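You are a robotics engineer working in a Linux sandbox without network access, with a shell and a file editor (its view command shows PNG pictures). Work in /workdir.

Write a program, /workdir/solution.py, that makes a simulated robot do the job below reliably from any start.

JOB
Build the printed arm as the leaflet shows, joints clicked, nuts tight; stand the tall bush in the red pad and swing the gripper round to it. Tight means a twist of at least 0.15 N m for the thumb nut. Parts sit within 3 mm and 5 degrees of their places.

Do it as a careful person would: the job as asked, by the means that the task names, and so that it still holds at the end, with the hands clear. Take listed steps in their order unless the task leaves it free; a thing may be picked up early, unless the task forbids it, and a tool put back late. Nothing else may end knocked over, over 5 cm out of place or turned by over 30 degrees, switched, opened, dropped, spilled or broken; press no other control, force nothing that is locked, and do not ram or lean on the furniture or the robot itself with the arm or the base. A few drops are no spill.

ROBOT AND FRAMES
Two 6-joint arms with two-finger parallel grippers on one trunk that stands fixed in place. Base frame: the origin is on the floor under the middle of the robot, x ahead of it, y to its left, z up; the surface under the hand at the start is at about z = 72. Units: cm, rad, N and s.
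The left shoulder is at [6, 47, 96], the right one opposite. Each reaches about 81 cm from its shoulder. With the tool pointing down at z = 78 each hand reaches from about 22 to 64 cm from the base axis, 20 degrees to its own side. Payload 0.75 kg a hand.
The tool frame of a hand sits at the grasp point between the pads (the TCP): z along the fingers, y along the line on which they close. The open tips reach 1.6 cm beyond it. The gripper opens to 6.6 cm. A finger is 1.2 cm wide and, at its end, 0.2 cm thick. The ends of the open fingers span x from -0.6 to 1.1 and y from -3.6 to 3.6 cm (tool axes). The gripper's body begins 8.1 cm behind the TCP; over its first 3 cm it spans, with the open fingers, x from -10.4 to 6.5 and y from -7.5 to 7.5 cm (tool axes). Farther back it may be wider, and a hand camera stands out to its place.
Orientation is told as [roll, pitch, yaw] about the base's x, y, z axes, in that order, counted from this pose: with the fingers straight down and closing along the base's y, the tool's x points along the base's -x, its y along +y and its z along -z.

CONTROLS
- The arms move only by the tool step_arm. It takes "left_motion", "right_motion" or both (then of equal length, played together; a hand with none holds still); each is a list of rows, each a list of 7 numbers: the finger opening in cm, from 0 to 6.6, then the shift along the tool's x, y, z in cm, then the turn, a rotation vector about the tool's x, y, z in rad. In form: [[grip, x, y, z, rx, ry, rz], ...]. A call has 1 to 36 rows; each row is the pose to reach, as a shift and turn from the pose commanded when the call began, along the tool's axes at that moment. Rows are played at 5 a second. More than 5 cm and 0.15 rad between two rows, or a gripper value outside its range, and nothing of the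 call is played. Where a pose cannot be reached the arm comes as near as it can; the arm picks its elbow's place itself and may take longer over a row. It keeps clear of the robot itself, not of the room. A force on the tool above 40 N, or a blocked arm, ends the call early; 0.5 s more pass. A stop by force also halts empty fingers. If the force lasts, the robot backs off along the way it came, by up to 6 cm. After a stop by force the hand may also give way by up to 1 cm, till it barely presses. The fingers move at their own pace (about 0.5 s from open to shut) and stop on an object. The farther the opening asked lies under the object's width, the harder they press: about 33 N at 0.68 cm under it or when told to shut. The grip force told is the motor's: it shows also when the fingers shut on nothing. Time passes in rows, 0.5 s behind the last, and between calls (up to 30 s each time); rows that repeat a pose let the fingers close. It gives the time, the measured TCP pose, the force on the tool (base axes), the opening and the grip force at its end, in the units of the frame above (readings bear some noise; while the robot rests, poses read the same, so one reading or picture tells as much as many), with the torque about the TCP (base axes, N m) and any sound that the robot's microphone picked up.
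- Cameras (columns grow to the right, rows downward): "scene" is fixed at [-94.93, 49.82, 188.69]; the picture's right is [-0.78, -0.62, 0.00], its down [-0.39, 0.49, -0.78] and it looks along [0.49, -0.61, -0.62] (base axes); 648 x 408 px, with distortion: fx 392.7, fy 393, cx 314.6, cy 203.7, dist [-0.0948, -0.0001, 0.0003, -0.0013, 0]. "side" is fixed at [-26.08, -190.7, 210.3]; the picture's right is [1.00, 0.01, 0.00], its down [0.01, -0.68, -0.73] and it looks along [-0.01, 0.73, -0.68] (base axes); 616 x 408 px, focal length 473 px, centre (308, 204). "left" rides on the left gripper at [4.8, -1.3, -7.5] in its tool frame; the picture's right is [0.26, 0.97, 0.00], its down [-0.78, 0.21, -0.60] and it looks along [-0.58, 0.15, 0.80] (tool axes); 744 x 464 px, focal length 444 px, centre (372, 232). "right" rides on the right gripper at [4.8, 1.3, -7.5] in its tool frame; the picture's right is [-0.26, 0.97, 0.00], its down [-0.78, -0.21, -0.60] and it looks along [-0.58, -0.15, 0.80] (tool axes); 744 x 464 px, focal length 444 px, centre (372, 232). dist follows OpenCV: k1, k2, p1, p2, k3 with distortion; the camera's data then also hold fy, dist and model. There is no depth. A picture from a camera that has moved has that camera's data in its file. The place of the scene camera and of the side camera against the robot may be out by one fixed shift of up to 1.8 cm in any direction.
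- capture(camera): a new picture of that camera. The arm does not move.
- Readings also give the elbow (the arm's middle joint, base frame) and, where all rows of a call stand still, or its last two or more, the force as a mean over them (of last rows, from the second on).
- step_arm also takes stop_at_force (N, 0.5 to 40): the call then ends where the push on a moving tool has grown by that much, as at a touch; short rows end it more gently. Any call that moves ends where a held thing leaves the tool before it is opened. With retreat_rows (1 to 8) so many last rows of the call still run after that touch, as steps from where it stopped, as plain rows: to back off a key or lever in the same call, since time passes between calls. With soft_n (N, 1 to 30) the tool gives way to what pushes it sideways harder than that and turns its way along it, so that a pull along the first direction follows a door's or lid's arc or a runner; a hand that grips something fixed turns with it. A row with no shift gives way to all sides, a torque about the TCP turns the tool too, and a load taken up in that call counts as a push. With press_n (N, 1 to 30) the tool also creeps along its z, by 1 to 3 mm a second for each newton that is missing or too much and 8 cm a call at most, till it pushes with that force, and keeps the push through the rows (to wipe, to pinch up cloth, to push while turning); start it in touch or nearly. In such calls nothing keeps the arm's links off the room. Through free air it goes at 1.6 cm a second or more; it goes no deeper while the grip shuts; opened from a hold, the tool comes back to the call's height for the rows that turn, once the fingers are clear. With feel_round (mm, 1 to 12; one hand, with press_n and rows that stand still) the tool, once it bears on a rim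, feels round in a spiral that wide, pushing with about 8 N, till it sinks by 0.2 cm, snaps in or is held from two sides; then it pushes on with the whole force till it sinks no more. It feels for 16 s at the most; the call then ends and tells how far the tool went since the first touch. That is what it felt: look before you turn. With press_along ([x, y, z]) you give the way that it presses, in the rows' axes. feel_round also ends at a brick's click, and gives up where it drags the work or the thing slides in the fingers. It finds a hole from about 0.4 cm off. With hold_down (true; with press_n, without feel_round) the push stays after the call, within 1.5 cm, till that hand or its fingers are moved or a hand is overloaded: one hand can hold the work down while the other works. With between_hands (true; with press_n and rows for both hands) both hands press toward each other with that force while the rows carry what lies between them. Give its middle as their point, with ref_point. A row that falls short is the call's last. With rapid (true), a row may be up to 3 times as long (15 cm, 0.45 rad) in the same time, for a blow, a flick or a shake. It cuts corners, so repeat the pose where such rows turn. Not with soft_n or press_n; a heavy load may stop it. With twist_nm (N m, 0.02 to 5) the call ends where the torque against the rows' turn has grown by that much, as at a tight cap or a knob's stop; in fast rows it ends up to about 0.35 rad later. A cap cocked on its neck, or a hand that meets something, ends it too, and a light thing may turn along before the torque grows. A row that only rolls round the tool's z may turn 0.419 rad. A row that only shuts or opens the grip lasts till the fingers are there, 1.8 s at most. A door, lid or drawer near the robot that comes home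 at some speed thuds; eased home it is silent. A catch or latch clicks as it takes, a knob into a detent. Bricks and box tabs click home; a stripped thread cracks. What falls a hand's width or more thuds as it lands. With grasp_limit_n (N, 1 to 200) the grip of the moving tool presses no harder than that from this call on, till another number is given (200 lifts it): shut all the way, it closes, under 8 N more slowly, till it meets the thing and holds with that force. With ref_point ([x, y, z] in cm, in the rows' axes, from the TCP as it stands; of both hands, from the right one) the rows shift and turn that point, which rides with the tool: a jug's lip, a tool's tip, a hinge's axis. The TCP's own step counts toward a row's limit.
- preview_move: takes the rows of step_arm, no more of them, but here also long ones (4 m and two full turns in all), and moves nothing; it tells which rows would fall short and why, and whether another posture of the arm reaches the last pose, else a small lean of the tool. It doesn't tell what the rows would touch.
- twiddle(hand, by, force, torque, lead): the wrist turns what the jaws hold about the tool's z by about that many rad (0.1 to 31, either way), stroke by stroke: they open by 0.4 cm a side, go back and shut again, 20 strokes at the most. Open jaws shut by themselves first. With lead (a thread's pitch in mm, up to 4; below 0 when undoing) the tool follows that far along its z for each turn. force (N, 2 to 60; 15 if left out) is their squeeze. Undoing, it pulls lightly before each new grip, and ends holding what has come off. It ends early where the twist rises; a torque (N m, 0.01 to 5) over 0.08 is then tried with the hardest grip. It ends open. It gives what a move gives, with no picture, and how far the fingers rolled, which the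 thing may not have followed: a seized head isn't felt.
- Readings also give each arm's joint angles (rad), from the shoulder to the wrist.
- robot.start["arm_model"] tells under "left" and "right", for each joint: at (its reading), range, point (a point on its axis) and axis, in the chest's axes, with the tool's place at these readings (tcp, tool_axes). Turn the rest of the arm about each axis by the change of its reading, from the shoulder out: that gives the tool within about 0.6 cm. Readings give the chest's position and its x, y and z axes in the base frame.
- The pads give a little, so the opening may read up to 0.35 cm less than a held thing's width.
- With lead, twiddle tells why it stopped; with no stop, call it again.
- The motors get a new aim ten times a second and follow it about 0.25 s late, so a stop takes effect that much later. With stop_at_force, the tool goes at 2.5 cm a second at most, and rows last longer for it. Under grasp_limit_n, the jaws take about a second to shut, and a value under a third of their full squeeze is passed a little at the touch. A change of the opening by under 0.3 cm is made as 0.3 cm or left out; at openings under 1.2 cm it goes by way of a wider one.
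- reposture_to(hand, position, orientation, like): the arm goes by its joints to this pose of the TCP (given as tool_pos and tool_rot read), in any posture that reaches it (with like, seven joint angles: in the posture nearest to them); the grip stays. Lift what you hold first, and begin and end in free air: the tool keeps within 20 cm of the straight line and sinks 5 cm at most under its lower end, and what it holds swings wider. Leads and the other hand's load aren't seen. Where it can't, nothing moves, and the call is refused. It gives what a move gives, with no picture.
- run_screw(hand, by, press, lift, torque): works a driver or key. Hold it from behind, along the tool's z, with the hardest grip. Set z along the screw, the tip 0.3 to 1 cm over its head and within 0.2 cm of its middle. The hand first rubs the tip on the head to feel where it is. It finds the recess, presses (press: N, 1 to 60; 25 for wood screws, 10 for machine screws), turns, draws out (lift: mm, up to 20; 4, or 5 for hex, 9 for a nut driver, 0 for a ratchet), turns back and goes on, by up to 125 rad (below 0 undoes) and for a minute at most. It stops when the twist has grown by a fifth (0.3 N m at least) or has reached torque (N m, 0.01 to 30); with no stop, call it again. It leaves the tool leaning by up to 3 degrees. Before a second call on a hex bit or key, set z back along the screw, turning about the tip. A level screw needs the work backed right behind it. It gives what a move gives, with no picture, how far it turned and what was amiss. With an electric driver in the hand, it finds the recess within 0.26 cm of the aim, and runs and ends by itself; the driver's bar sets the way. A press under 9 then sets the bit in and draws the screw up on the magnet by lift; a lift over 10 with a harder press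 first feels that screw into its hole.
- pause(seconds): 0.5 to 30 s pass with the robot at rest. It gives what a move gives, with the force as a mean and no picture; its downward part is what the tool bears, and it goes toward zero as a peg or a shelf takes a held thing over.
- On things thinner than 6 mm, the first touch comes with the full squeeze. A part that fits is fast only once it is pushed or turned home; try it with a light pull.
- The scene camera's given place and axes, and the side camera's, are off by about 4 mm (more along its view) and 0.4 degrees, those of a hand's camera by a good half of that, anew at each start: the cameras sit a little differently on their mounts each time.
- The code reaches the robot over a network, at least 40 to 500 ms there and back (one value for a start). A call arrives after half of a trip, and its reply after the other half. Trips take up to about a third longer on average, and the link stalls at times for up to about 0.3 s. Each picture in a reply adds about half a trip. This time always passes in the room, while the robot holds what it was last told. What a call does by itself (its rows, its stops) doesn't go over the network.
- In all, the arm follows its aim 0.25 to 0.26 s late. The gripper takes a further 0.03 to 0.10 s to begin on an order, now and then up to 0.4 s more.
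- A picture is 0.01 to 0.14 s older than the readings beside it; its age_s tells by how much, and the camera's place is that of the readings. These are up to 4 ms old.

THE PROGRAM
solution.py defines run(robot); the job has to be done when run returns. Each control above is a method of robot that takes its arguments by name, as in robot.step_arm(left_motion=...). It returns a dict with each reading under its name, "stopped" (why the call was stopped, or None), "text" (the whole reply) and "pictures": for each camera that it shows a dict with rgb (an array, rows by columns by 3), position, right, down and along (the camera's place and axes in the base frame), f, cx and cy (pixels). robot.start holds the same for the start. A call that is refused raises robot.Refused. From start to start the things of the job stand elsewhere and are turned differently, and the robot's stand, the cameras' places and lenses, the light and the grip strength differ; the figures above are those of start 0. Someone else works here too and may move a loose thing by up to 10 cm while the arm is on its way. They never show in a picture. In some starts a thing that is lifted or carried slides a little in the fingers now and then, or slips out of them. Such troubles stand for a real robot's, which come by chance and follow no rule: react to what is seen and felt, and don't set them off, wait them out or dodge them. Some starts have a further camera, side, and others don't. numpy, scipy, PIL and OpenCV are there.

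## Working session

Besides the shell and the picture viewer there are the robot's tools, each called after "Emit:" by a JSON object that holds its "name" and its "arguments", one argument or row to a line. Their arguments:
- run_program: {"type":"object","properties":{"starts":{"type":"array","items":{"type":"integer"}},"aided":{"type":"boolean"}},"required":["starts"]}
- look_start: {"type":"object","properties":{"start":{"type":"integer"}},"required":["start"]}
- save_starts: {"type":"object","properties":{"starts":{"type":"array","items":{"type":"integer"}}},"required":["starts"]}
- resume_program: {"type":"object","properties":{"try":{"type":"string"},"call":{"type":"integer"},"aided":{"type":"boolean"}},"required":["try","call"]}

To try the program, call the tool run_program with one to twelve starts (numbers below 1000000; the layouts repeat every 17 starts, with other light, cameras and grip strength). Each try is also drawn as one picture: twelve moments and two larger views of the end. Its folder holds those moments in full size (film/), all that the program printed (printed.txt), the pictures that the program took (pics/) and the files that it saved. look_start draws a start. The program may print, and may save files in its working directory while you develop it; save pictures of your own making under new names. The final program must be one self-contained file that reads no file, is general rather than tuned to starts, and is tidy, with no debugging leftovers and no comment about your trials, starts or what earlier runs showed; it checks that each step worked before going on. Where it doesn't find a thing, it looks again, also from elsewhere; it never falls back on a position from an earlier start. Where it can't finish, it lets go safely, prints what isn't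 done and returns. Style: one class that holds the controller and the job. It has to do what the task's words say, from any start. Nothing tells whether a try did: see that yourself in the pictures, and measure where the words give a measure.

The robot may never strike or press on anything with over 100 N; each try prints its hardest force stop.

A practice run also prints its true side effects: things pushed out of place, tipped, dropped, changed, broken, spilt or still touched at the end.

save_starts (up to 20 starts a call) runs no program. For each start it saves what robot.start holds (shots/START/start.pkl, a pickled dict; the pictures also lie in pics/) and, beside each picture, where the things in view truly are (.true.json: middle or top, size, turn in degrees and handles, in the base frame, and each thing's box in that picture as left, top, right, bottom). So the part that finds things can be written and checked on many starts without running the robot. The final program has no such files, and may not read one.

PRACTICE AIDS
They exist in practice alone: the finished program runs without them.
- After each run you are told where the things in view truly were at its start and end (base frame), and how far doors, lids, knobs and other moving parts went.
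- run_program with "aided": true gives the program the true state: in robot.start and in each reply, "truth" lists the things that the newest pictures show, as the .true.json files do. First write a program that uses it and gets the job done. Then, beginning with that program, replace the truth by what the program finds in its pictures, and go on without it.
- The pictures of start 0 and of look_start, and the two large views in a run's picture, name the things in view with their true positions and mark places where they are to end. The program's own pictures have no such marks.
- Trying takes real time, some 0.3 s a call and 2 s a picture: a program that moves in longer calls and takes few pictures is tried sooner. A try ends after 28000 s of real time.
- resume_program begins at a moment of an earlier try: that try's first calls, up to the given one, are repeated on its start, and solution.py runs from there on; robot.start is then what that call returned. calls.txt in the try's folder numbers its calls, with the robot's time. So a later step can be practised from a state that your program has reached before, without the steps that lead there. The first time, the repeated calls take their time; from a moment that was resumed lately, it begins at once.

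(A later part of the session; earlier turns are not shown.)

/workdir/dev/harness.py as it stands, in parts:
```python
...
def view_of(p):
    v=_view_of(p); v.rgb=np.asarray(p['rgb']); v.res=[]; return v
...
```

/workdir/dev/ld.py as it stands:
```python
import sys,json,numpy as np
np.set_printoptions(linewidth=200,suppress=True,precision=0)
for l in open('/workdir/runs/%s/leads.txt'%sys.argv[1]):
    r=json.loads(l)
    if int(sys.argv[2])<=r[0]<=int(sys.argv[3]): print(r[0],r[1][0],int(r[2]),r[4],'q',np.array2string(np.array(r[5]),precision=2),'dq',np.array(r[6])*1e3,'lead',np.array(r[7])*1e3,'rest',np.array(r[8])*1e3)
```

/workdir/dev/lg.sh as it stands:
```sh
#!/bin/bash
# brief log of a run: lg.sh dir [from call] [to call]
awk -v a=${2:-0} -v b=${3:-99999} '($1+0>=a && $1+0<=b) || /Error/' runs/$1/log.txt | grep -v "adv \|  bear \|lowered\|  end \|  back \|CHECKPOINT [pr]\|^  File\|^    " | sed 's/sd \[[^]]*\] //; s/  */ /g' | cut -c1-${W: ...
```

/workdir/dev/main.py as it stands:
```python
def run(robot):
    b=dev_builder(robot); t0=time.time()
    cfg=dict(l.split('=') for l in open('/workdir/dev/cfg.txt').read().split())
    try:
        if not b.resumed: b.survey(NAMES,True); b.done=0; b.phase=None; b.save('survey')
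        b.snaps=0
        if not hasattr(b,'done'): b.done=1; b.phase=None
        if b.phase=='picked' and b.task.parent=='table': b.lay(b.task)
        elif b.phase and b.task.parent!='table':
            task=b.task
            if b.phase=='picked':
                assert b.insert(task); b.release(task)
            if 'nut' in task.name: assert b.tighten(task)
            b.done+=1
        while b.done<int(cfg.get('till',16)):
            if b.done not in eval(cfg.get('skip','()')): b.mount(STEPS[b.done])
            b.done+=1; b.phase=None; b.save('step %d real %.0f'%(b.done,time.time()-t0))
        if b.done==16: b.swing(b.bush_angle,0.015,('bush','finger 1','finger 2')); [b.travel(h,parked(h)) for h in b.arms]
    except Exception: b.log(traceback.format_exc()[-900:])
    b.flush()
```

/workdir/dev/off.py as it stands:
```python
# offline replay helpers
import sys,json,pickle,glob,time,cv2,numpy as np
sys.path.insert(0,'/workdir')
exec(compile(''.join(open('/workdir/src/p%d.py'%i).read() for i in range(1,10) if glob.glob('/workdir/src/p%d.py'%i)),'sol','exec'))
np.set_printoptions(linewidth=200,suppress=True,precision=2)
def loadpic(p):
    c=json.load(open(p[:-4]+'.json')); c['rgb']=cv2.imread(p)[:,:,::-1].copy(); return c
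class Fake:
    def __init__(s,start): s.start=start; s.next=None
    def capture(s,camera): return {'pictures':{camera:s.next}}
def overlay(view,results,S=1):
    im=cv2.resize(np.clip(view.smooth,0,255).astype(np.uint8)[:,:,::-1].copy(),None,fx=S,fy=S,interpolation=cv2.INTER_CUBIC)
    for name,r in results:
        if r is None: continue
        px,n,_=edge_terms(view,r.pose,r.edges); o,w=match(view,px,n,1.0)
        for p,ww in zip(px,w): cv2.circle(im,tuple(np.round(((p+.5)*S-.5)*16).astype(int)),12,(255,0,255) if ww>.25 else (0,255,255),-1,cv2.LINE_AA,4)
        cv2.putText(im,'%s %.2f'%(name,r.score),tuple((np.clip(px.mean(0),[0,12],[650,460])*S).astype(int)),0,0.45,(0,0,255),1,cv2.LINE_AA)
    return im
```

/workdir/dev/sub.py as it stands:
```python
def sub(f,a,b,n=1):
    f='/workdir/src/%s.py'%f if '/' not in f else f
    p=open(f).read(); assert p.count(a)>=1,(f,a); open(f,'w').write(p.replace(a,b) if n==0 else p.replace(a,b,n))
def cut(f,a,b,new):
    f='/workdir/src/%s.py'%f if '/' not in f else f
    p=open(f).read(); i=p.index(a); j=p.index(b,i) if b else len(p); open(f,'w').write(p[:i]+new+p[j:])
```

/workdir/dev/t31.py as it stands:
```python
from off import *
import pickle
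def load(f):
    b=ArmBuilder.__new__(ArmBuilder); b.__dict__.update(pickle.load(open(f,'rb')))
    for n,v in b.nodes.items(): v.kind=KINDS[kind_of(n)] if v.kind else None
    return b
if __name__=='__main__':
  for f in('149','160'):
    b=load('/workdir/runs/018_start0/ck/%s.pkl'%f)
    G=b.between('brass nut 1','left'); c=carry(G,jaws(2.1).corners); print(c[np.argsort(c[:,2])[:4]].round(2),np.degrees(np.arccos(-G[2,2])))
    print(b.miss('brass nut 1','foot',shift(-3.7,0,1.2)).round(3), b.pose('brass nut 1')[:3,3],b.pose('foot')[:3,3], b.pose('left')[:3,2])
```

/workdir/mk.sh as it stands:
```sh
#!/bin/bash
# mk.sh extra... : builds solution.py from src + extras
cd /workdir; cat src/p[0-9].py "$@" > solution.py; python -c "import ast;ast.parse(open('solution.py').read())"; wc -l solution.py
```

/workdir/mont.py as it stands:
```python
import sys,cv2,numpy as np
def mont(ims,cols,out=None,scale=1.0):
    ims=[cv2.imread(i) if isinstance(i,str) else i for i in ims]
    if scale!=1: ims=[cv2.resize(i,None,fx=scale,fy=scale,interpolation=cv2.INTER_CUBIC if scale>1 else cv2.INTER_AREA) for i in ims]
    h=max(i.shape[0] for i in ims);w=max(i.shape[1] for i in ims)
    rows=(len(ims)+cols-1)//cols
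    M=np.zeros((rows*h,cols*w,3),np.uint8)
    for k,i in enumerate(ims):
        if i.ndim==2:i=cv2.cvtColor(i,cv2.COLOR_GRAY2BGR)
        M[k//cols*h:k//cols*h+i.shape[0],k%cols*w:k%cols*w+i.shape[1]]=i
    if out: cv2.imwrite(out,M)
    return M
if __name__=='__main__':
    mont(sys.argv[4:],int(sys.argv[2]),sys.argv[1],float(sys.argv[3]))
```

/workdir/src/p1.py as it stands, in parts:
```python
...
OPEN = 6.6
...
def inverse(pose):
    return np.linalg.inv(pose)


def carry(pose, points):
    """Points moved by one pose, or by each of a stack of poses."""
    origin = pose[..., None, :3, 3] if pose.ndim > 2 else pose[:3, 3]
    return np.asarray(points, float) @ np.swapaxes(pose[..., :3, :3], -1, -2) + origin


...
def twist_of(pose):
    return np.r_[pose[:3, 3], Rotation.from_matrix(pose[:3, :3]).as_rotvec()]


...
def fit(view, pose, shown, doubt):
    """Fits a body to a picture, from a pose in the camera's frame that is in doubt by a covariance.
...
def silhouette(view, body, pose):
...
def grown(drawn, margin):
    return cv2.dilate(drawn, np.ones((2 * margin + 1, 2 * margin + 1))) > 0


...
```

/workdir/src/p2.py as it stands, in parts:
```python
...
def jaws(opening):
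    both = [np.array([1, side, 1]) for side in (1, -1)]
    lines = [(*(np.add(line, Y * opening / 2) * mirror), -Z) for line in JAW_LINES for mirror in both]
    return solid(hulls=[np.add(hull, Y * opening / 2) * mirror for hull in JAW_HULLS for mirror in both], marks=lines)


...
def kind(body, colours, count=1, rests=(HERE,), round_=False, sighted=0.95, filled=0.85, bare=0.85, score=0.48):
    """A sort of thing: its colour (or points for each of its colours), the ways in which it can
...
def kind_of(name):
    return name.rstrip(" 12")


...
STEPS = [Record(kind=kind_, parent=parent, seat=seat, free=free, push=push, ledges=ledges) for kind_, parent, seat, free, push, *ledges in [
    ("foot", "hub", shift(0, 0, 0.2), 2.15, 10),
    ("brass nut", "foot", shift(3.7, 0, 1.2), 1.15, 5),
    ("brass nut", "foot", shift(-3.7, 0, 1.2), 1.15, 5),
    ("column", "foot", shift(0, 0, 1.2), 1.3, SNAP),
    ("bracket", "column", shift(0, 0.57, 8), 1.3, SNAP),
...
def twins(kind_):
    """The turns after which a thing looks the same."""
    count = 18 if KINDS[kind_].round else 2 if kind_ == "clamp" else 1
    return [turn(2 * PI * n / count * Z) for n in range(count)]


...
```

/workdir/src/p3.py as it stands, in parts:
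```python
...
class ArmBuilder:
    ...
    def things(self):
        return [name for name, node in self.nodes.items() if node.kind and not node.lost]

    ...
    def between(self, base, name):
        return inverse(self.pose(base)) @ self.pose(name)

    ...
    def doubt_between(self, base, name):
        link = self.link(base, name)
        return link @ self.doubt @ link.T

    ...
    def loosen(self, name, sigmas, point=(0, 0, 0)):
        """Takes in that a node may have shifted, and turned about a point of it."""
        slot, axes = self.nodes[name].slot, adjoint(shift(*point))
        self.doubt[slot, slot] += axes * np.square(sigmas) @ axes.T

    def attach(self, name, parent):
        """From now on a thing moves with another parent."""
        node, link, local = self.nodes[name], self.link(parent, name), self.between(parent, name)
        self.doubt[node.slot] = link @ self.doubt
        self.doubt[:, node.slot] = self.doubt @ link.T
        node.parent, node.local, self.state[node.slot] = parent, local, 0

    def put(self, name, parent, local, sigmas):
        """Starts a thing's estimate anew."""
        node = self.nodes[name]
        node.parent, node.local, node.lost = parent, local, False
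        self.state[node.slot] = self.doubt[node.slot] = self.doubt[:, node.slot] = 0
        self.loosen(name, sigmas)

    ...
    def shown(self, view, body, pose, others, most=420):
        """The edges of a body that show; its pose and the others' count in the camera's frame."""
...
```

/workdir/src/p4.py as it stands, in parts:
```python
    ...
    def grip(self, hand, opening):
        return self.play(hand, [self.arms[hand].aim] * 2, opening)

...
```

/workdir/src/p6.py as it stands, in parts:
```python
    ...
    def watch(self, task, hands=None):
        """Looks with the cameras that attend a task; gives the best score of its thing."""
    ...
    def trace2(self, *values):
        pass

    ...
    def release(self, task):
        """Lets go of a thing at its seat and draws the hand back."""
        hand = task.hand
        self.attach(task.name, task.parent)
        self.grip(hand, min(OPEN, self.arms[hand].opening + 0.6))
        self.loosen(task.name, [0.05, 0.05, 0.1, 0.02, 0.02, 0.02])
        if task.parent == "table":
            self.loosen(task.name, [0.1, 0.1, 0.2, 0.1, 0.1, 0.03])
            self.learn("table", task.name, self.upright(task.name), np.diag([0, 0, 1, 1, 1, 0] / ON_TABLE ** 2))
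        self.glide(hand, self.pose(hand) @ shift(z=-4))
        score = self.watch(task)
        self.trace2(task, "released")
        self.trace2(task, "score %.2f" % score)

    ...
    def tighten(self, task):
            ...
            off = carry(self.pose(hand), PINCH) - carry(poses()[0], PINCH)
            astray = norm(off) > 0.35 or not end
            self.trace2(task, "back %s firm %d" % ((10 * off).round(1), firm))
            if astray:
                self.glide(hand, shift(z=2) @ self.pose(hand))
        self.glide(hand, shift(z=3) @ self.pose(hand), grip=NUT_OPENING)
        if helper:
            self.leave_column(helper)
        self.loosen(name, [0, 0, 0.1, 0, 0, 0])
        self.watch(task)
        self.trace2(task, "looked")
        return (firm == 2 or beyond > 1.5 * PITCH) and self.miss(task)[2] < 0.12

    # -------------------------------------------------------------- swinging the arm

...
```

View /workdir/v/a.png

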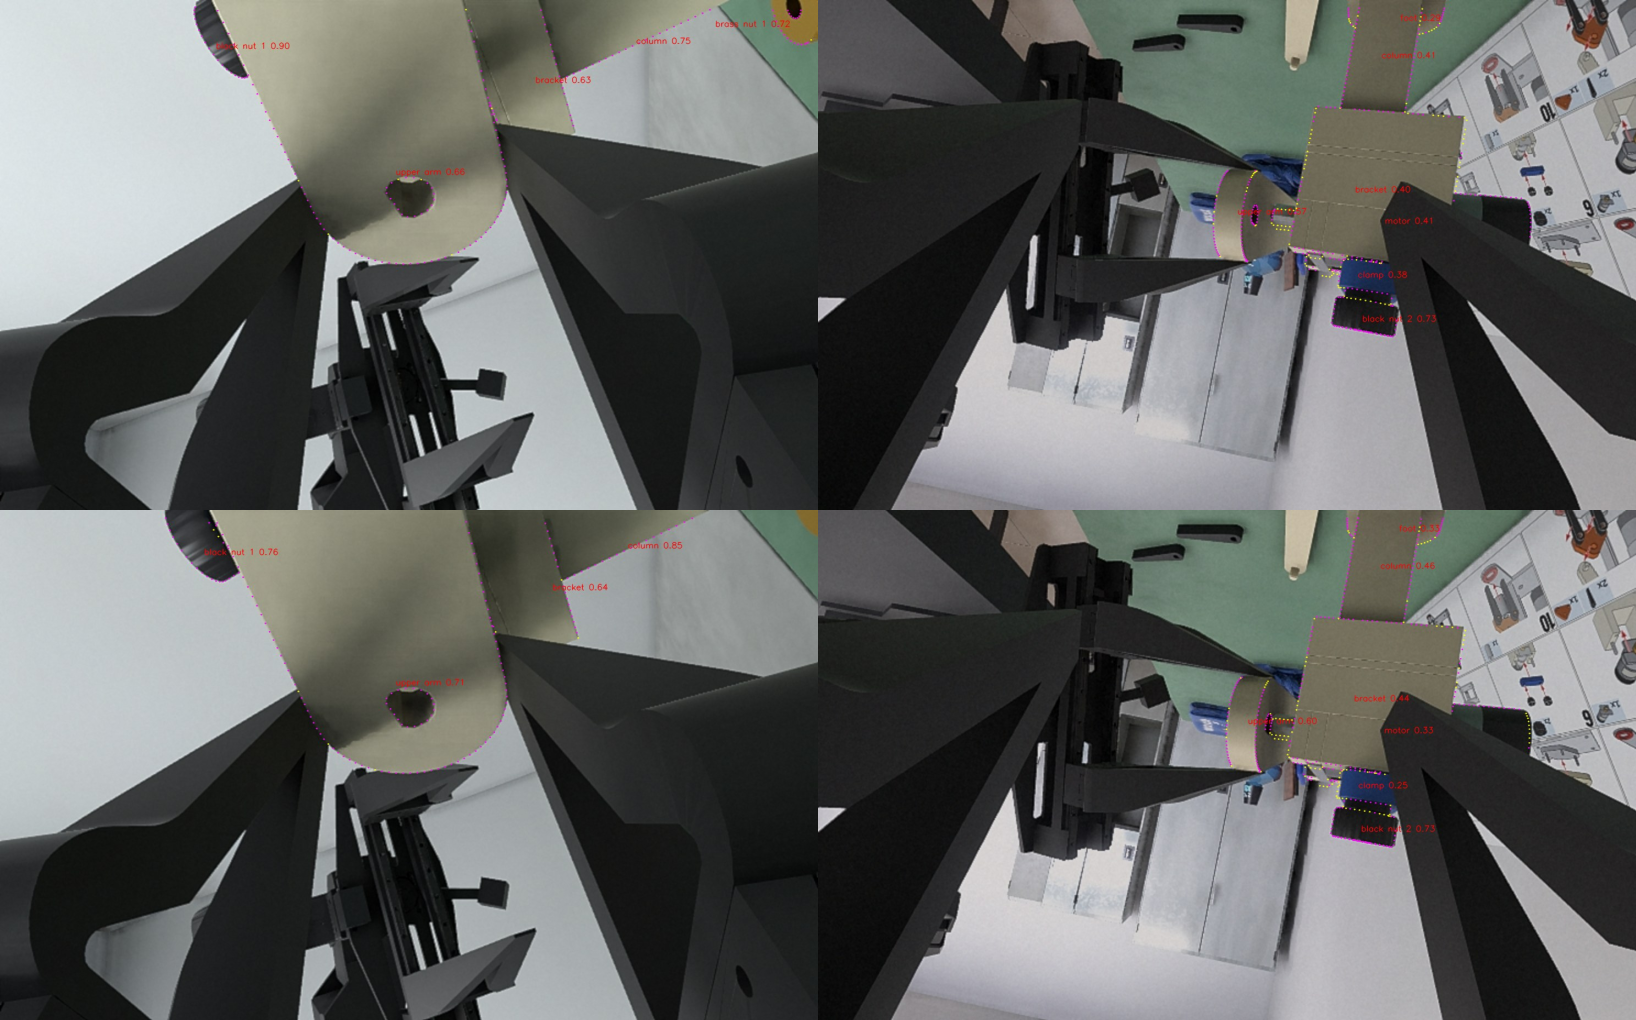

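```bash
cd /workdir; python3 - <<'E'
import cv2,numpy as np
a=[cv2.resize(cv2.imread('runs/031_start12/ov/%d.jpg'%n)[280:600,720:1120],None,fx=2,fy=2,interpolation=cv2.INTER_CUBIC) for n in (1289,1301)]
cv2.imwrite('v/a.png',np.hstack(a))
E
```

```text
(no output)
```

View /workdir/v/a.png

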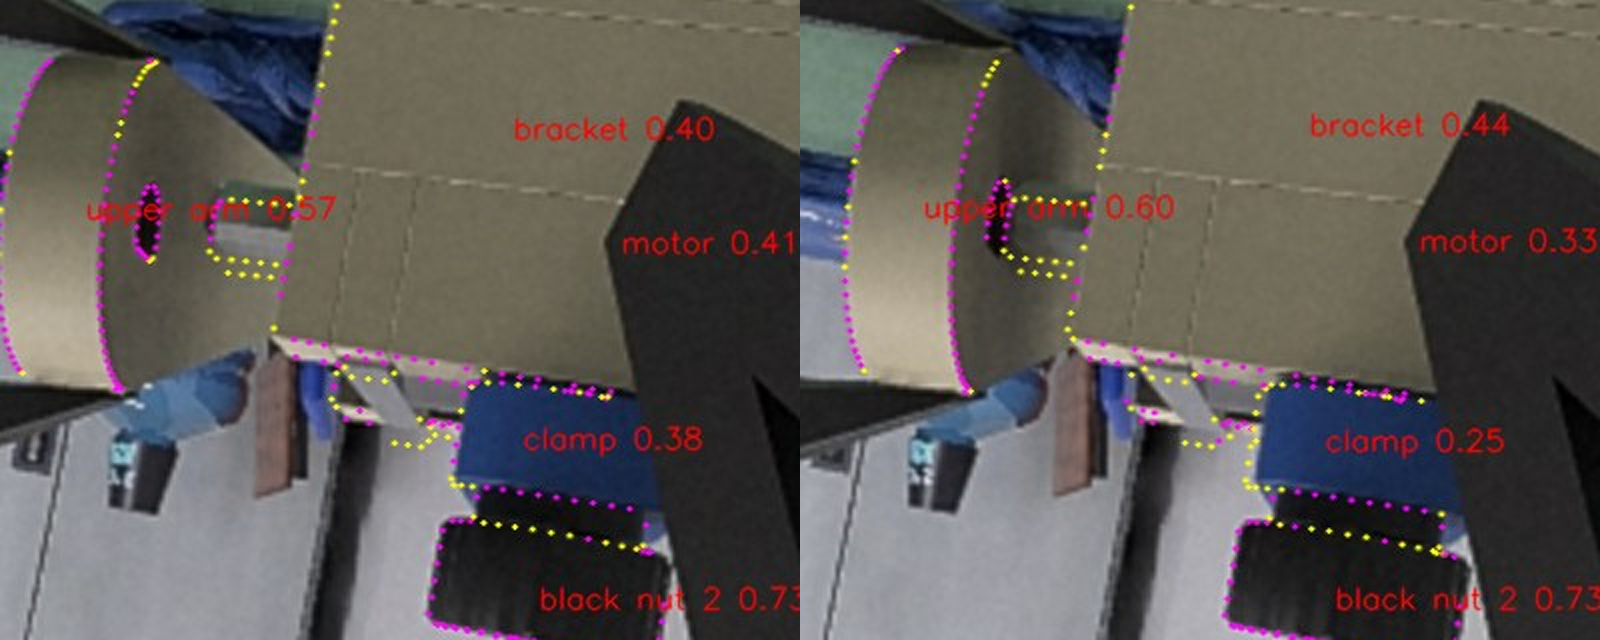

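```bash
cd /workdir/dev; cat > t42.py <<'E'
from t31 import *
import glob,os
for f in sys.argv[1:]:
    if not f.endswith('pkl'): f=sorted(glob.glob('/workdir/runs/%s/ck/*.pkl'%f),key=lambda p:int(os.path.basename(p)[:-4]))[-1]
    b=load(f); print(f[-28:])
    for n in b.things():
        ss=[s for s in STEPS if s.kind==kind_of(n) and s.parent==b.nodes[n].parent]
        if ss and 'nut' not in n:
            m=min((twist_of(inverse(s.seat@t)@b.between(s.parent,n)) for s in ss for t in twins(s.kind)),key=norm)
            print('  ',n,(m*[10,10,10,57,57,57]).round(1),(np.sqrt(np.diag(b.doubt_between(ss[0].parent,n)))*[10,10,10,57,57,57]).round(1))
E
python3 t42.py 031_start12 027_start7 027_start0 027_start1 026_start1
```

```text
runs/031_start12/ck/1278.pkl
   motor [-0.3 -0.4  1.5 -2.8 -0.8  0.7] [0.1 0.  0.1 0.1 0.1 0.1]
   clamp [-0.4 -0.1  0.3 -1.8  0.7  0.5] [0.1 0.  0.  0.1 0.1 0.1]
   foot [-0.  -0.3  0.1 -0.  -0.1  0.4] [0.1 0.  0.1 0.1 0.1 0.1]
   bracket [ 0.1  0.4  0.1  0.3 -0.1  0.1] [0.1 0.1 0.1 0.1 0.1 0.1]
   column [ 0.   0.2  0.  -0.2 -0.1  0.4] [0.1 0.1 0.1 0.1 0.1 0.1]
r/runs/027_start7/ck/797.pkl
   clamp [ 0.2  0.   0.4  1.4 -1.2  0.7] [0.2 0.2 0.1 0.3 0.2 0.4]
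   foot [-0.2 -0.1 -0.2  0.1 -0.2 -0.4] [0.1 0.  0.1 0.1 0.1 0.1]
   column [ 0.1  0.1 -0.  -0.2 -0.1 -0.8] [0.1 0.2 0.2 0.1 0.1 0.2]
   motor [-0.6 -0.2  1.5 -2.7  0.5  0.1] [0.1 0.1 0.1 0.1 0.2 0.2]
   bracket [-0.1  0.4 -0.1 -0.  -0.   0.4] [0.2 0.2 0.3 0.2 0.1 0.2]
r/runs/027_start0/ck/846.pkl
   clamp [ 0.4  0.5  0.3  2.5 -0.6  0.3] [0.2 0.1 0.1 0.3 0.2 0.2]
   foot [-0.2 -0.5  0.1 -0.3 -0.1 -0.2] [0.1 0.1 0.1 0.1 0.1 0.1]
   bracket [ 0.1  0.3  0.1 -0.1  0.3  0.4] [0.2 0.1 0.2 0.1 0.2 0.2]
   motor [-0.4 -0.4  1.4 -2.9 -0.   0.3] [0.1 0.1 0.1 0.1 0.3 0.1]
   column [ 0.4  0.2  0.1  0.  -0.3 -0.3] [0.2 0.1 0.2 0.1 0.2 0.2]
r/runs/027_start1/ck/104.pkl
   foot [-0.3 -0.6  0.4 -0.1  0.  -0.3] [0.1 0.1 0.1 0.2 0.1 0.2]
r/runs/026_start1/ck/381.pkl
   clamp [-0.1  0.3  0.3  1.1 -1.2  0.6] [0.2 0.1 0.2 0.5 0.3 0.2]
   motor [-0.2 -0.4  1.6 -2.9  1.2  0.2] [0.1 0.1 0.1 0.1 0.5 0.1]
   foot [ 0.2 -0.1  0.2 -0.1  0.2  1.2] [0.1 0.1 0.1 0.2 0.1 0.1]
   bracket [ 0.   0.6 -0.1 -0.1 -0.1  0.8] [0.1 0.1 0.2 0.1 0.1 0.1]
   column [-0.3  0.3 -0.  -0.2 -0.   0.3] [0.1 0.1 0.1 0.2 0.1 0.1]
```

```bash
cd /workdir/dev; cat > e.py <<'E'
from sub import *
sub('p6','''        self.loosen(name, [0, 0, 0.1, 0, 0, 0])
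        self.watch(task)
        self.trace2(task, "looked")
        return (firm''','''        self.loosen(name, [0, 0, 0.1, 0, 0, 0])
        for clamped in ("clamp", "motor") if task.parent == "bracket" else ():
            self.put(clamped, "bracket", self.nodes[clamped].seat, [0.04, 0.04, 0.05, 0.015, 0.015, 0.015])
        self.watch(task)
        self.trace2(task, "looked")
        return (firm''')
sub('p6','''        self.attach(task.name, task.parent)
        self.grip(hand, min(OPEN''','''        self.attach(task.name, task.parent)
        self.nodes[task.name].seat = task.seat
        self.grip(hand, min(OPEN''')
sub('/workdir/dev/main.py',"        b.snaps=0\n","""        b.snaps=0
        for n in ('clamp','motor'):
            if b.nodes[n].parent=='bracket' and not hasattr(b.nodes[n],'seat'):
                b.nodes[n].seat=min((s.seat@t for s in STEPS for t in twins(n) if s.kind==n),key=lambda S:norm(S-b.between('bracket',n)))
                if b.done>8: b.put(n,'bracket',b.nodes[n].seat,[0.04, 0.04, 0.05, 0.015, 0.015, 0.015])
""")
E
python3 e.py; cd ..; ./mk.sh dev/harness.py dev/main.py
```

```text
2049 solution.py
```

Emit:
{"name": "resume_program", "arguments": {
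  "try": "028_start12",
  "call": 1226,
  "aided": true
}}

```text
start 12: the program ran to its end; ended at 2494 s after 402 calls; force stops 0; side effects: arm palm is still touched; picture: runs/032_start12/film.png
truly, at the start (base frame, cm): arm foot middle [45.9, 12.0, 73.2], turned -96.0 degrees; gear motor middle [43.7, 1.2, 73.9], turned -72.0 degrees; motor clamp middle [30.0, -4.6, 72.5], turned -85.0 degrees; tall bush middle [28.1, -15.2, 73.8], turned -85.0 degrees; arm column middle [66.2, 12.1, 76.6], turned -91.0 degrees; shoulder bracket middle [59.0, 25.7, 75.6], turned -88.0 degrees; upper arm middle [55.2, -26.8, 73.6], turned -89.0 degrees; forearm middle [49.1, -24.5, 73.2], turned -8.0 degrees; elbow cap middle [41.6, -10.1, 72.7], turned -117.0 degrees; gripper body middle [39.4, -18.0, 73.2], turned -93.0 degrees; gripper finger middle [40.1, -27.8, 72.6], turned -78.0 degrees; gripper finger middle [33.5, -34.1, 72.6], turned -65.0 degrees; thumb nut middle [33.2, 13.5, 72.7], turned -148.0 degrees; thumb nut middle [29.7, 6.8, 72.7], turned -179.0 degrees; thumb nut middle [40.5, 20.3, 72.7], turned -161.0 degrees; thumb nut middle [38.2, 8.4, 72.7], turned -165.0 degrees
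truly, at the end (base frame, cm): arm foot middle [52.5, 0.4, 85.4], turned -75.0 degrees; gear motor middle [53.7, 0.8, 97.0], turned -73.0 degrees; motor clamp middle [53.5, 0.6, 99.3], turned -74.0 degrees; tall bush middle [28.1, -15.2, 73.8], turned -85.0 degrees; arm column middle [52.5, 0.4, 90.0], turned -74.0 degrees; shoulder bracket middle [53.1, 0.6, 97.0], turned -74.0 degrees; upper arm middle [50.0, -5.0, 96.2], turned -73.0 degrees; forearm middle [51.0, -10.8, 88.9], turned -73.0 degrees; elbow cap middle [50.0, -10.2, 94.9], turned -72.0 degrees; gripper body middle [48.3, -13.0, 81.6], turned -71.0 degrees; gripper finger middle [40.1, -27.8, 72.6], turned -78.0 degrees; gripper finger middle [33.5, -34.1, 72.6], turned -65.0 degrees; thumb nut middle [53.5, -3.1, 86.1], turned -125.0 degrees; thumb nut middle [51.5, 4.1, 86.1], turned -135.0 degrees; thumb nut middle [54.1, -1.7, 100.5], turned 52.0 degrees; thumb nut middle [52.8, 3.1, 100.6], turned -21.0 degrees
```

```bash
cd /workdir; dev/lg.sh 032_start12 1260
```

```text
1261 2020 swung 3.8 3.8 go 0.0 [-0. 0. -0. -0.1 0.1 -0. ] 
1265 2024 swing left 0.2 [-0.1 0. -0.1 -0.1 0.1 -0. ] 
1265 2024 plan upper arm to motor 3.2 right w4.0 t10 r0 
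1278 2043 picked open 3.89 inhand [ 0.1 -0. 1. -0. 0.5 1.1]
1289 2059 above [-0. -0.7 18.8 -0. 0.1 -0.1] hub -0.3 [48.0, -5.3, 96.3] y-74.0 t89
1300 2071 looked [-2.2 1.3 3.5 -0.8 -2.7 -1.1] hub -1.7 [48.2, -4.8, 96.3] y-87.0 t87
1304 2079 ! step_arm heard: snap ['heard']
1306 2079 looked [-0.1 0.9 -0.4 -0.8 0.5 -0.6] hub -4.3 [49.5, -4.7, 96.3] y-78.0 t90
1311 2085 released [-0.4 0. 0.1 -0.1 0.4 -0.9] hub -4.1 [49.5, -4.7, 96.3] y-78.0 t90
1311 2085 score 0.72 [-0.4 0. 0.1 -0.1 0.4 -0.9] 
1311 2085 CHECKPOINT step 10 real 107
1311 2085 swing right 1.4 w3.8 t80 r3 span 12 go 4.1 [ 0. 0. 0. 0. 0. -0.] 
1326 2108 swung 4.3 4.1 go 0.1 [-0. 0. -0. -0. 0. -0.] 
1330 2111 swing left 0.1 [-0. 0. -0.1 -0.1 0. -0. ] 
1330 2111 plan forearm to upper arm 3.5 right w3.0 t0 r0 
1343 2135 picked open 2.89 inhand [-0.2 0.4 -0.5 0. -0.2 0.6]
1355 2158 above [-0.8 -0.1 26.9 -0.2 0.4 -0.2] hub -0.1 [48.2, -11.5, 88.9] y-74.0 t90
1374 2177 looked [ 0.1 0.4 1. -0.7 -0.9 -0.3] hub 1.3 [50.9, -10.9, 88.9] y-74.0 t90
1379 2185 ! step_arm heard: snap ['heard']
1381 2185 looked [ 0. 0.1 -0. -0.8 0.5 -0.7] hub 1.7 [51.1, -10.9, 88.9] y-72.0 t90
1386 2191 released [ 0.1 -0.2 0.6 -0.7 -0.2 -0.9] hub 1.3 [50.9, -10.8, 88.9] y-73.0 t90
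1386 2191 score 0.63 [ 0.1 -0.2 0.6 -0.7 -0.2 -0.9] 
1386 2191 CHECKPOINT step 11 real 215
1386 2191 plan cap to upper arm 3.6 right w2.4 t48 r0 
1399 2212 picked open 2.29 inhand [-0. 0.3 0.7 0.6 0.1 -0. ]
1408 2230 above [-0.6 -0.1 14.7 -0.1 -0.1 0.2] hub 0.8 [48.7, -10.7, 94.9] y-81.0 t91
1416 2240 ! step_arm heard: snap ['heard']
1417 2240 looked [-0.1 0.4 0.4 1. 0.1 -0.3] hub 0.9 [50.1, -10.2, 94.9] y-72.0 t90
1421 2245 released [-0.1 0.9 0.4 0.9 0.1 0. ] hub 0.5 [49.9, -10.2, 94.9] y-72.0 t90
1421 2245 score 0.61 [-0.1 0.9 0.4 0.9 0.1 0. ] 
1421 2245 CHECKPOINT step 12 real 264
1421 2245 plan body to forearm 3.8 right w4.2 t0 r0 
1434 2269 picked open 4.07 inhand [ 0.7 -0.2 1.3 -0.8 -0.8 -0.1]
1445 2295 above [-0.4 0.7 19.1 0.1 0.1 -0.1] hub 0.4 [48.2, -12.8, 81.8] y-73.0 t90
1459 2308 looked [-0.5 0.7 1.1 0.3 -0.1 -0.3] hub 1.4 [50.2, -12.3, 81.7] y-72.0 t90
1470 2320 looked [-0.6 0.2 0.2 -0.2 -0.2 -0.2] hub 2.4 [50.5, -12.2, 81.6] y-72.0 t89
1477 2328 above [ 0.5 2. 14.8 -0.5 2.6 -0.2] hub 0.6 [48.7, -12.8, 81.9] y-71.0 t89
1489 2341 looked [-0.5 0.2 1. -0.2 -0.3 -0.2] hub 1.6 [50.3, -12.3, 81.7] y-72.0 t89
1498 2351 looked [-0.6 0.3 0.6 -0.4 0.1 -0.2] hub 2.4 [50.5, -12.3, 81.6] y-71.0 t89
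1505 2358 above [ 0.3 3.3 12.7 -0.4 2.6 -0.2] hub 0.6 [48.9, -12.7, 82.0] y-71.0 t90
1518 2372 looked [-0.4 0.2 1.1 -0.6 -0.5 -0.5] hub 1.8 [50.3, -12.3, 81.7] y-73.0 t89
1528 2383 looked [-0.6 0.5 0.8 -0.6 -0.3 -0.6] hub 2.6 [50.5, -12.2, 81.7] y-72.0 t89
1537 2393 above [ 3.7 2.2 14.3 -1.3 2.9 -0.1] hub 0.6 [48.9, -13.1, 81.9] y-70.0 t89
1551 2408 looked [-0.6 0. 1.2 -0.8 -0.7 -0.3] hub 1.9 [50.3, -12.2, 81.6] y-73.0 t89
1560 2418 looked [-0.6 0.6 1. -0.9 -0.3 -0.4] hub 2.6 [50.5, -12.3, 81.7] y-72.0 t89
1570 2428 above [ 3. 0.5 14.7 -1.5 3.5 0.1] hub 0.7 [48.8, -13.0, 81.7] y-70.0 t88
1583 2443 looked [-0.5 0.4 1.3 -0.5 -0.7 -0.4] hub 1.8 [50.3, -12.3, 81.7] y-73.0 t89
1593 2454 looked [-0.7 0.7 1.2 -0.4 -0.3 -0.5] hub 2.6 [50.5, -12.3, 81.7] y-72.0 t89
1603 2465 above [ 1.4 1.4 13.9 -0.5 2.8 -0.2] hub 0.7 [48.9, -12.8, 81.8] y-71.0 t90
1617 2480 looked [-0.6 -0. 1.4 -0.5 -0.7 -0.2] hub 1.9 [50.3, -12.2, 81.7] y-73.0 t89
1626 2490 looked [-0.6 0.4 1. -0.6 -0.3 -0.3] hub 2.7 [50.5, -12.3, 81.7] y-72.0 t89
1628 2494 Traceback (most recent call last):
RuntimeError: the body doesn't go on
```

```bash
cd /workdir; (awk '$1>=1296 && $1<=1306' runs/032_start12/log.txt;awk '$1>=1366 && $1<=1381' runs/032_start12/log.txt; awk '$1>=1410 && $1<=1417' runs/032_start12/log.txt; awk '$1>=1445 && $1<=1470' runs/032_start12/log.txt) | grep -v "adv " | sed 's/  */ /g' | cut -c1-150; python3 dev/ld.py 032_start12 1459 1469; python3 mont.py v/a.png 2 0.55 runs/032_start12/ov/{1444,1445,1469,1470}.jpg
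```

```text
1296 2068 bear 2 [-1.7 -0.1 5. -0.1 0.4 -0.4] F [-13. -11. -0.]
1297 2069 bear 5 [-1.6 -0. 4.8 -0.1 0.5 -0.1] F [-16. -14. -1.]
1298 2071 bear 10 [-1.5 -0.2 5.2 -0.2 0.5 -0.2] F [-20. -16. 0.]
1300 2071 looked [-2.2 1.3 3.5 -0.8 -2.7 -1.1] sd [0.7 0.4 0.4 0.5 1.3 0.7] hub -1.7 [48.2, -4.8, 96.3] y-87.0 t87
1302 2076 bear 10 [-2.6 1.3 -1.1 -0.1 0. -0.6] F [-9. 2. -4.]
1303 2077 bear 10 [-2.7 1.2 -1.6 -0.1 0.3 -0.5] F [-23. -17. 0.]
1304 2079 ! step_arm heard: snap ['heard']
1304 2079 bear 15 [-2.7 0.9 -2.9 -0.3 0.2 -0.5] F [-29. -21. 1.]
1306 2079 looked [-0.1 0.9 -0.4 -0.8 0.5 -0.6] sd [0.6 0.4 0.3 0.4 0.9 0.6] hub -4.3 [49.5, -4.7, 96.3] y-78.0 t90
1366 2171 bear 2 [ 0.7 0.8 4.8 -0.6 0.1 -0.2] F [-8. -8. 1.]
1367 2172 bear 5 [ 1. 0.7 1.7 -0.6 0.1 -0.1] F [-9. -8. -0.]
1368 2173 bear 5 [ 0.9 0.8 0.4 -0.7 0.1 -0.1] F [-9. -8. 0.]
1369 2174 bear 5 [ 0.8 0.6 -0.4 -0.7 0.1 -0.1] F [-13. -12. 1.]
1370 2175 bear 5 [ 0.8 0.5 -0.5 -0.8 0.1 -0.1] F [-12. -11. 1.]
1371 2176 bear 10 [ 1.4 0.5 -1.4 -0.6 0.1 -0.2] F [-17. -12. 1.]
1372 2177 bear 10 [ 1.5 0.5 -1.9 -0.7 0.2 -0.2] F [-22. -15. 2.]
1374 2177 looked [ 0.1 0.4 1. -0.7 -0.9 -0.3] sd [0.2 0.2 0.2 0.2 0.4 0.2] hub 1.3 [50.9, -10.9, 88.9] y-74.0 t90
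1376 2181 bear 10 [ 0. -0. 0.3 -0.6 0.1 -0.4] F [-18. -11. -0.]
1377 2182 bear 10 [ 0.1 -0. 0.2 -0.6 0.1 -0.4] F [-21. -14. -0.]
1378 2184 bear 15 [ 0.2 0.1 -0.1 -0.5 0.1 -0.5] F [-23. -10. -1.]
1379 2185 ! step_arm heard: snap ['heard']
1379 2185 bear 20 [ 0.8 0.3 -0.5 -0.5 0.3 -0.6] F [-26. -15. 1.]
1381 2185 looked [ 0. 0.1 -0. -0.8 0.5 -0.7] sd [0.2 0.2 0.3 0.2 0.4 0.2] hub 1.7 [51.1, -10.9, 88.9] y-72.0 t90
1412 2235 lowered [ 0.3 -0.2 3. -0.1 -0.1 -0.5] 
1413 2237 bear 2 [-0.1 -0.5 2. 0.1 -0.4 -0.2] F [-10. -13. -2.]
1414 2238 bear 2 [-0.2 -0.5 1.7 0.2 -0.4 -0.2] F [-13. -15. -3.]
1415 2239 bear 5 [-0.3 -0.2 1.2 0.3 -0.3 -0.3] F [-17. -15. -2.]
1416 2240 ! step_arm heard: snap ['heard']
1416 2240 bear 10 [-0.4 0.3 -0.1 0.3 -0.4 -0.2] F [-21. -18. -2.]
1417 2240 looked [-0.1 0.4 0.4 1. 0.1 -0.3] sd [0.2 0.5 0.2 0.5 0.4 1.1] hub 0.9 [50.1, -10.2, 94.9] y-72.0 t90
1445 2295 above [-0.4 0.7 19.1 0.1 0.1 -0.1] sd [0.4 1. 0.3 0.3 0.3 0.2] hub 0.4 [48.2, -12.8, 81.8] y-73.0 t90
1449 2300 lowered [-0.5 -0.6 7. 0. -0.1 0. ] 
1450 2301 bear 2 [ 0. -0.5 4.5 -0. 0.7 0.2] F [-1. 1. -5.]
1451 2302 bear 2 [-0.2 -0.4 3.3 -0.1 0.9 0.3] F [-4. -2. -2.]
1452 2303 bear 2 [ 0.2 -0.1 2.1 -0.2 0.8 0.1] F [-5. -3. -2.]
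1453 2304 bear 2 [ 0.1 -0.4 0.9 -0.3 0.8 0. ] F [-7. -7. 1.]
1454 2305 bear 2 [ 0.1 -0.5 0.4 -0.4 0.8 -0. ] F [-11. -9. 3.]
1455 2306 bear 5 [ 0.1 -0.3 -0.1 -0.4 0.7 -0. ] F [-12. -7. 3.]
1456 2307 bear 10 [ 0.7 0.2 -1.2 -0.4 0.6 -0. ] F [-15. -7. 3.]
1457 2308 bear 10 [ 0.8 0.2 -1.3 -0.3 0.7 -0.2] F [-18. -11. 3.]
1459 2308 looked [-0.5 0.7 1.1 0.3 -0.1 -0.3] sd [0.4 1.1 0.4 0.4 0.4 0.3] hub 1.4 [50.2, -12.3, 81.7] y-72.0 t90
1461 2312 bear 10 [-0.8 -0.5 1.3 0.1 0.8 -0.1] F [-15. -7. -2.]
1462 2313 bear 10 [-0.9 -0.5 1.1 0.1 0.8 -0.1] F [-14. -7. -4.]
1463 2314 bear 15 [-0.5 -0.4 0. -0.1 0.7 -0.1] F [-18. -10. -3.]
1464 2315 bear 15 [-0.4 -0.6 -0.3 -0.2 0.6 -0.2] F [-22. -12. -2.]
1465 2317 bear 20 [ 0. -0.4 -0.9 -0.3 0.7 -0.1] F [-24. -12. -4.]
1466 2317 bear 20 [ 0.1 -0.4 -1.1 -0.3 0.7 -0.1] F [-26. -11. -4.]
1467 2319 bear 25 [ 0.2 -0.4 -2. -0.4 0.6 -0.1] F [-30. -14. -4.]
1468 2320 bear 25 [ 0.1 -0.4 -2.1 -0.4 0.5 -0.1] F [-31. -14. -4.]
1470 2320 looked [-0.6 0.2 0.2 -0.2 -0.2 -0.2] sd [0.4 1. 0.4 0.4 0.4 0.3] hub 2.4 [50.5, -12.2, 81.6] y-72.0 t89
1460 r 1 4 q [ 0.88  0.9   1.91 -2.64  1.24 -1.67] dq [ -0.   2.   6. -12.   5.  11.] lead [ -3. -13.   1. -12.  -2.  -1.] rest [ -1.  -7.  -0. -10.   4.   3.]
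1461 r 1 6 q [ 0.87  0.9   1.91 -2.65  1.24 -1.67] dq [ -7.  -2.   1. -14.  -6.  -3.] lead [-30. -20. -17.  -1.  -8.  -2.] rest [ -1.  -7.  -0. -10.   4.   3.]
1462 r 1 1 q [ 0.87  0.9   1.91 -2.65  1.24 -1.67] dq [-0.  0. -1. -0. -1. -0.] lead [-31. -19. -21.  -1. -10.  -3.] rest [ -1.  -7.  -0. -10.   4.   3.]
1463 r 1 4 q [ 0.87  0.9   1.91 -2.65  1.23 -1.67] dq [-1. -2. -2.  2. -7. -2.] lead [-43. -20. -24.  -2.  -4.  -0.] rest [ -1.  -7.  -0. -10.   4.   3.]
1464 r 1 1 q [ 0.87  0.9   1.91 -2.65  1.23 -1.67] dq [ 0.  0. -2.  3. -2. -1.] lead [-45. -20. -26.  -6.  -5.  -1.] rest [ -1.  -7.  -0. -10.   4.   3.]
1465 r 1 4 q [ 0.86  0.9   1.91 -2.65  1.22 -1.67] dq [-3. -2.  1. -5. -4. -0.] lead [-56. -21. -32.  -1.  -3.  -1.] rest [ -1.  -7.  -0. -10.   4.   3.]
1466 r 1 1 q [ 0.86  0.9   1.91 -2.65  1.22 -1.67] dq [-0.  0. -1. -0. -0. -0.] lead [-56. -21. -34.  -1.  -4.  -1.] rest [ -1.  -7.  -0. -10.   4.   3.]
1467 r 1 4 q [ 0.86  0.9   1.91 -2.65  1.22 -1.68] dq [-0. -0. -3.  2. -5. -2.] lead [-69. -24. -36.  -3.  -0.   1.] rest [ -1.  -7.  -0. -10.   4.   3.]
1468 r 1 1 q [ 0.86  0.9   1.91 -2.65  1.22 -1.68] dq [ 0.  0. -1.  2. -0. -1.] lead [-71. -24. -38.  -6.  -2.   1.] rest [ -1.  -7.  -0. -10.   4.   3.]
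```

View /workdir/v/a.png

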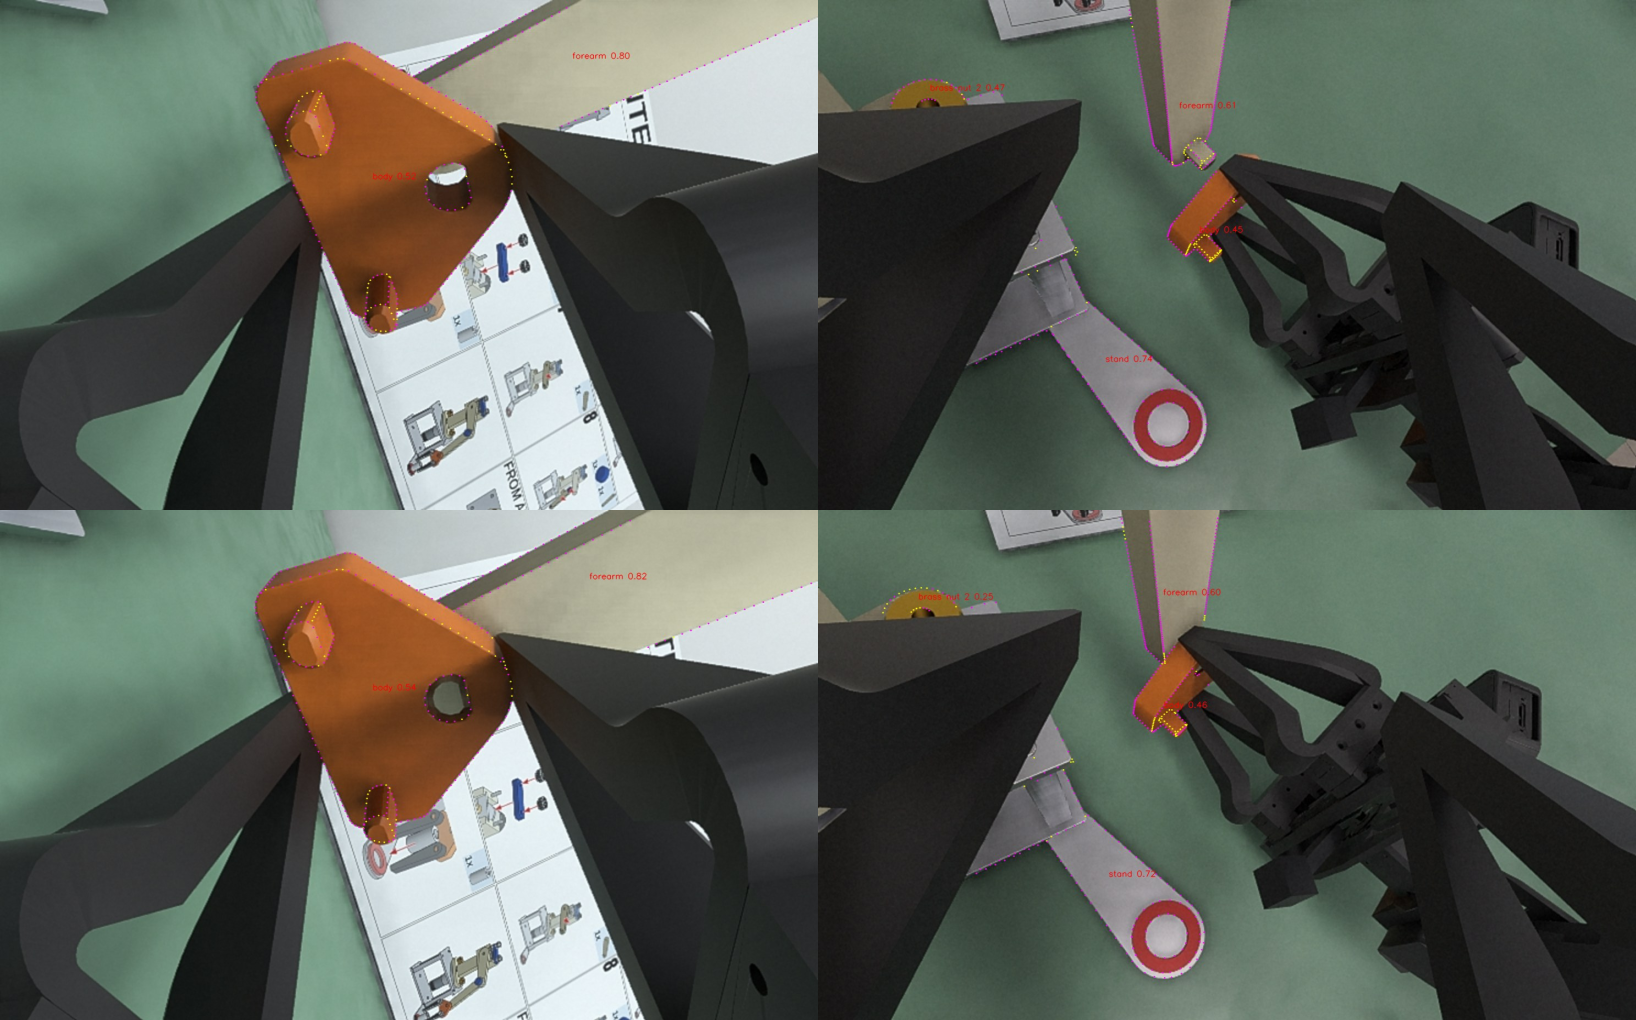

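```bash
cd /workdir/dev; ls ../runs/032_start12/pics | sort -n | tail -4; ls ../runs/032_start12/pics | sort -n | head -2; cat > t43.py <<'E'
from t31 import *
import os
def inhand(run,ck,name,hand,calls,off):
    b=load('/workdir/runs/%s/ck/%d.pkl'%(run,ck))
    for c in calls:
        f='/workdir/runs/%s/pics/%03d_%s.png'%(run,c-off,hand)
        if not os.path.exists(f): print('no',f); continue
        v=view_of(loadpic(f)); v.hand,v.camera=hand,hand+' camera'; v.free=~grown(silhouette(v,jaws(round(b.arms[hand].opening,1)),b.between(v.camera,hand)),6)
        body=b.nodes[name].kind.body; own=[(jaws(round(b.arms[hand].opening,1)),b.between(v.camera,hand),0.06)]
        r=fit(v,b.between(v.camera,name),lambda p:b.shown(v,body,p,own),np.diag(np.square([.15,.15,.3,.04,.04,.04])))
        G=inverse(r.pose)@b.between(v.camera,hand); c_=carry(G,jaws(round(b.arms[hand].opening,1)).corners)
        print(c,round(r.score,2),(twist_of(inverse(b.between(v.camera,name))@r.pose)*[10,10,10,57,57,57]).round(1),'tips',c_[np.argsort(c_[:,2])[:8:2],2])
inhand('032_start12',1434,'body','right',[1444,1458,1469,1488,1497,1592,1625],int(sys.argv[1]))
E
python3 t43.py 0
```

```text
1700_right.json
1700_right.png
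1701_left.json
1701_left.png
1297_left.json
1297_left.png
no /workdir/runs/032_start12/pics/1444_right.png
1458 0.07 [ 0.3  0.7  1.  -2.  -1.  -0.1] tips [-0.2  -0.17  0.01  0.04]
no /workdir/runs/032_start12/pics/1469_right.png
no /workdir/runs/032_start12/pics/1488_right.png
1497 0.06 [ 1.6  2.1  0.5 -1.8  0.3  1.2] tips [-0.15 -0.14  0.05  0.06]
no /workdir/runs/032_start12/pics/1592_right.png
no /workdir/runs/032_start12/pics/1625_right.png
```

```bash
cd /workdir/dev; ls ../runs/032_start12/ov | tail -2; python3 t43.py -75;  python3 t43.py -74
```

```text
1625.jpg
1626.jpg
no /workdir/runs/032_start12/pics/1519_right.png
no /workdir/runs/032_start12/pics/1533_right.png
no /workdir/runs/032_start12/pics/1544_right.png
no /workdir/runs/032_start12/pics/1563_right.png
no /workdir/runs/032_start12/pics/1572_right.png
1592 0.54 [ 0.2  0.1  0.8  1.8 -0.7  0.1] tips [-0.06 -0.03  0.02  0.05]
1625 0.54 [ 0.2  0.1  0.9  2.  -0.6  0.1] tips [-0.06 -0.04  0.03  0.05]
1444 0.53 [ 0.1  0.   0.   0.4 -0.1  0.1] tips [0.03 0.05 0.06 0.08]
1458 0.53 [ 0.1  0.1  0.4  1.3 -0.3  0.1] tips [0.   0.02 0.04 0.06]
1469 0.54 [ 0.1  0.1  0.5  1.3 -0.4  0.2] tips [-0.01  0.01  0.03  0.05]
1488 0.53 [ 0.1  0.1  0.7  1.6 -0.3  0.2] tips [-0.04 -0.02  0.03  0.05]
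1497 0.54 [ 0.1  0.1  0.7  1.7 -0.6  0.1] tips [-0.04 -0.01  0.03  0.06]
no /workdir/runs/032_start12/pics/1666_right.png
no /workdir/runs/032_start12/pics/1699_right.png
```

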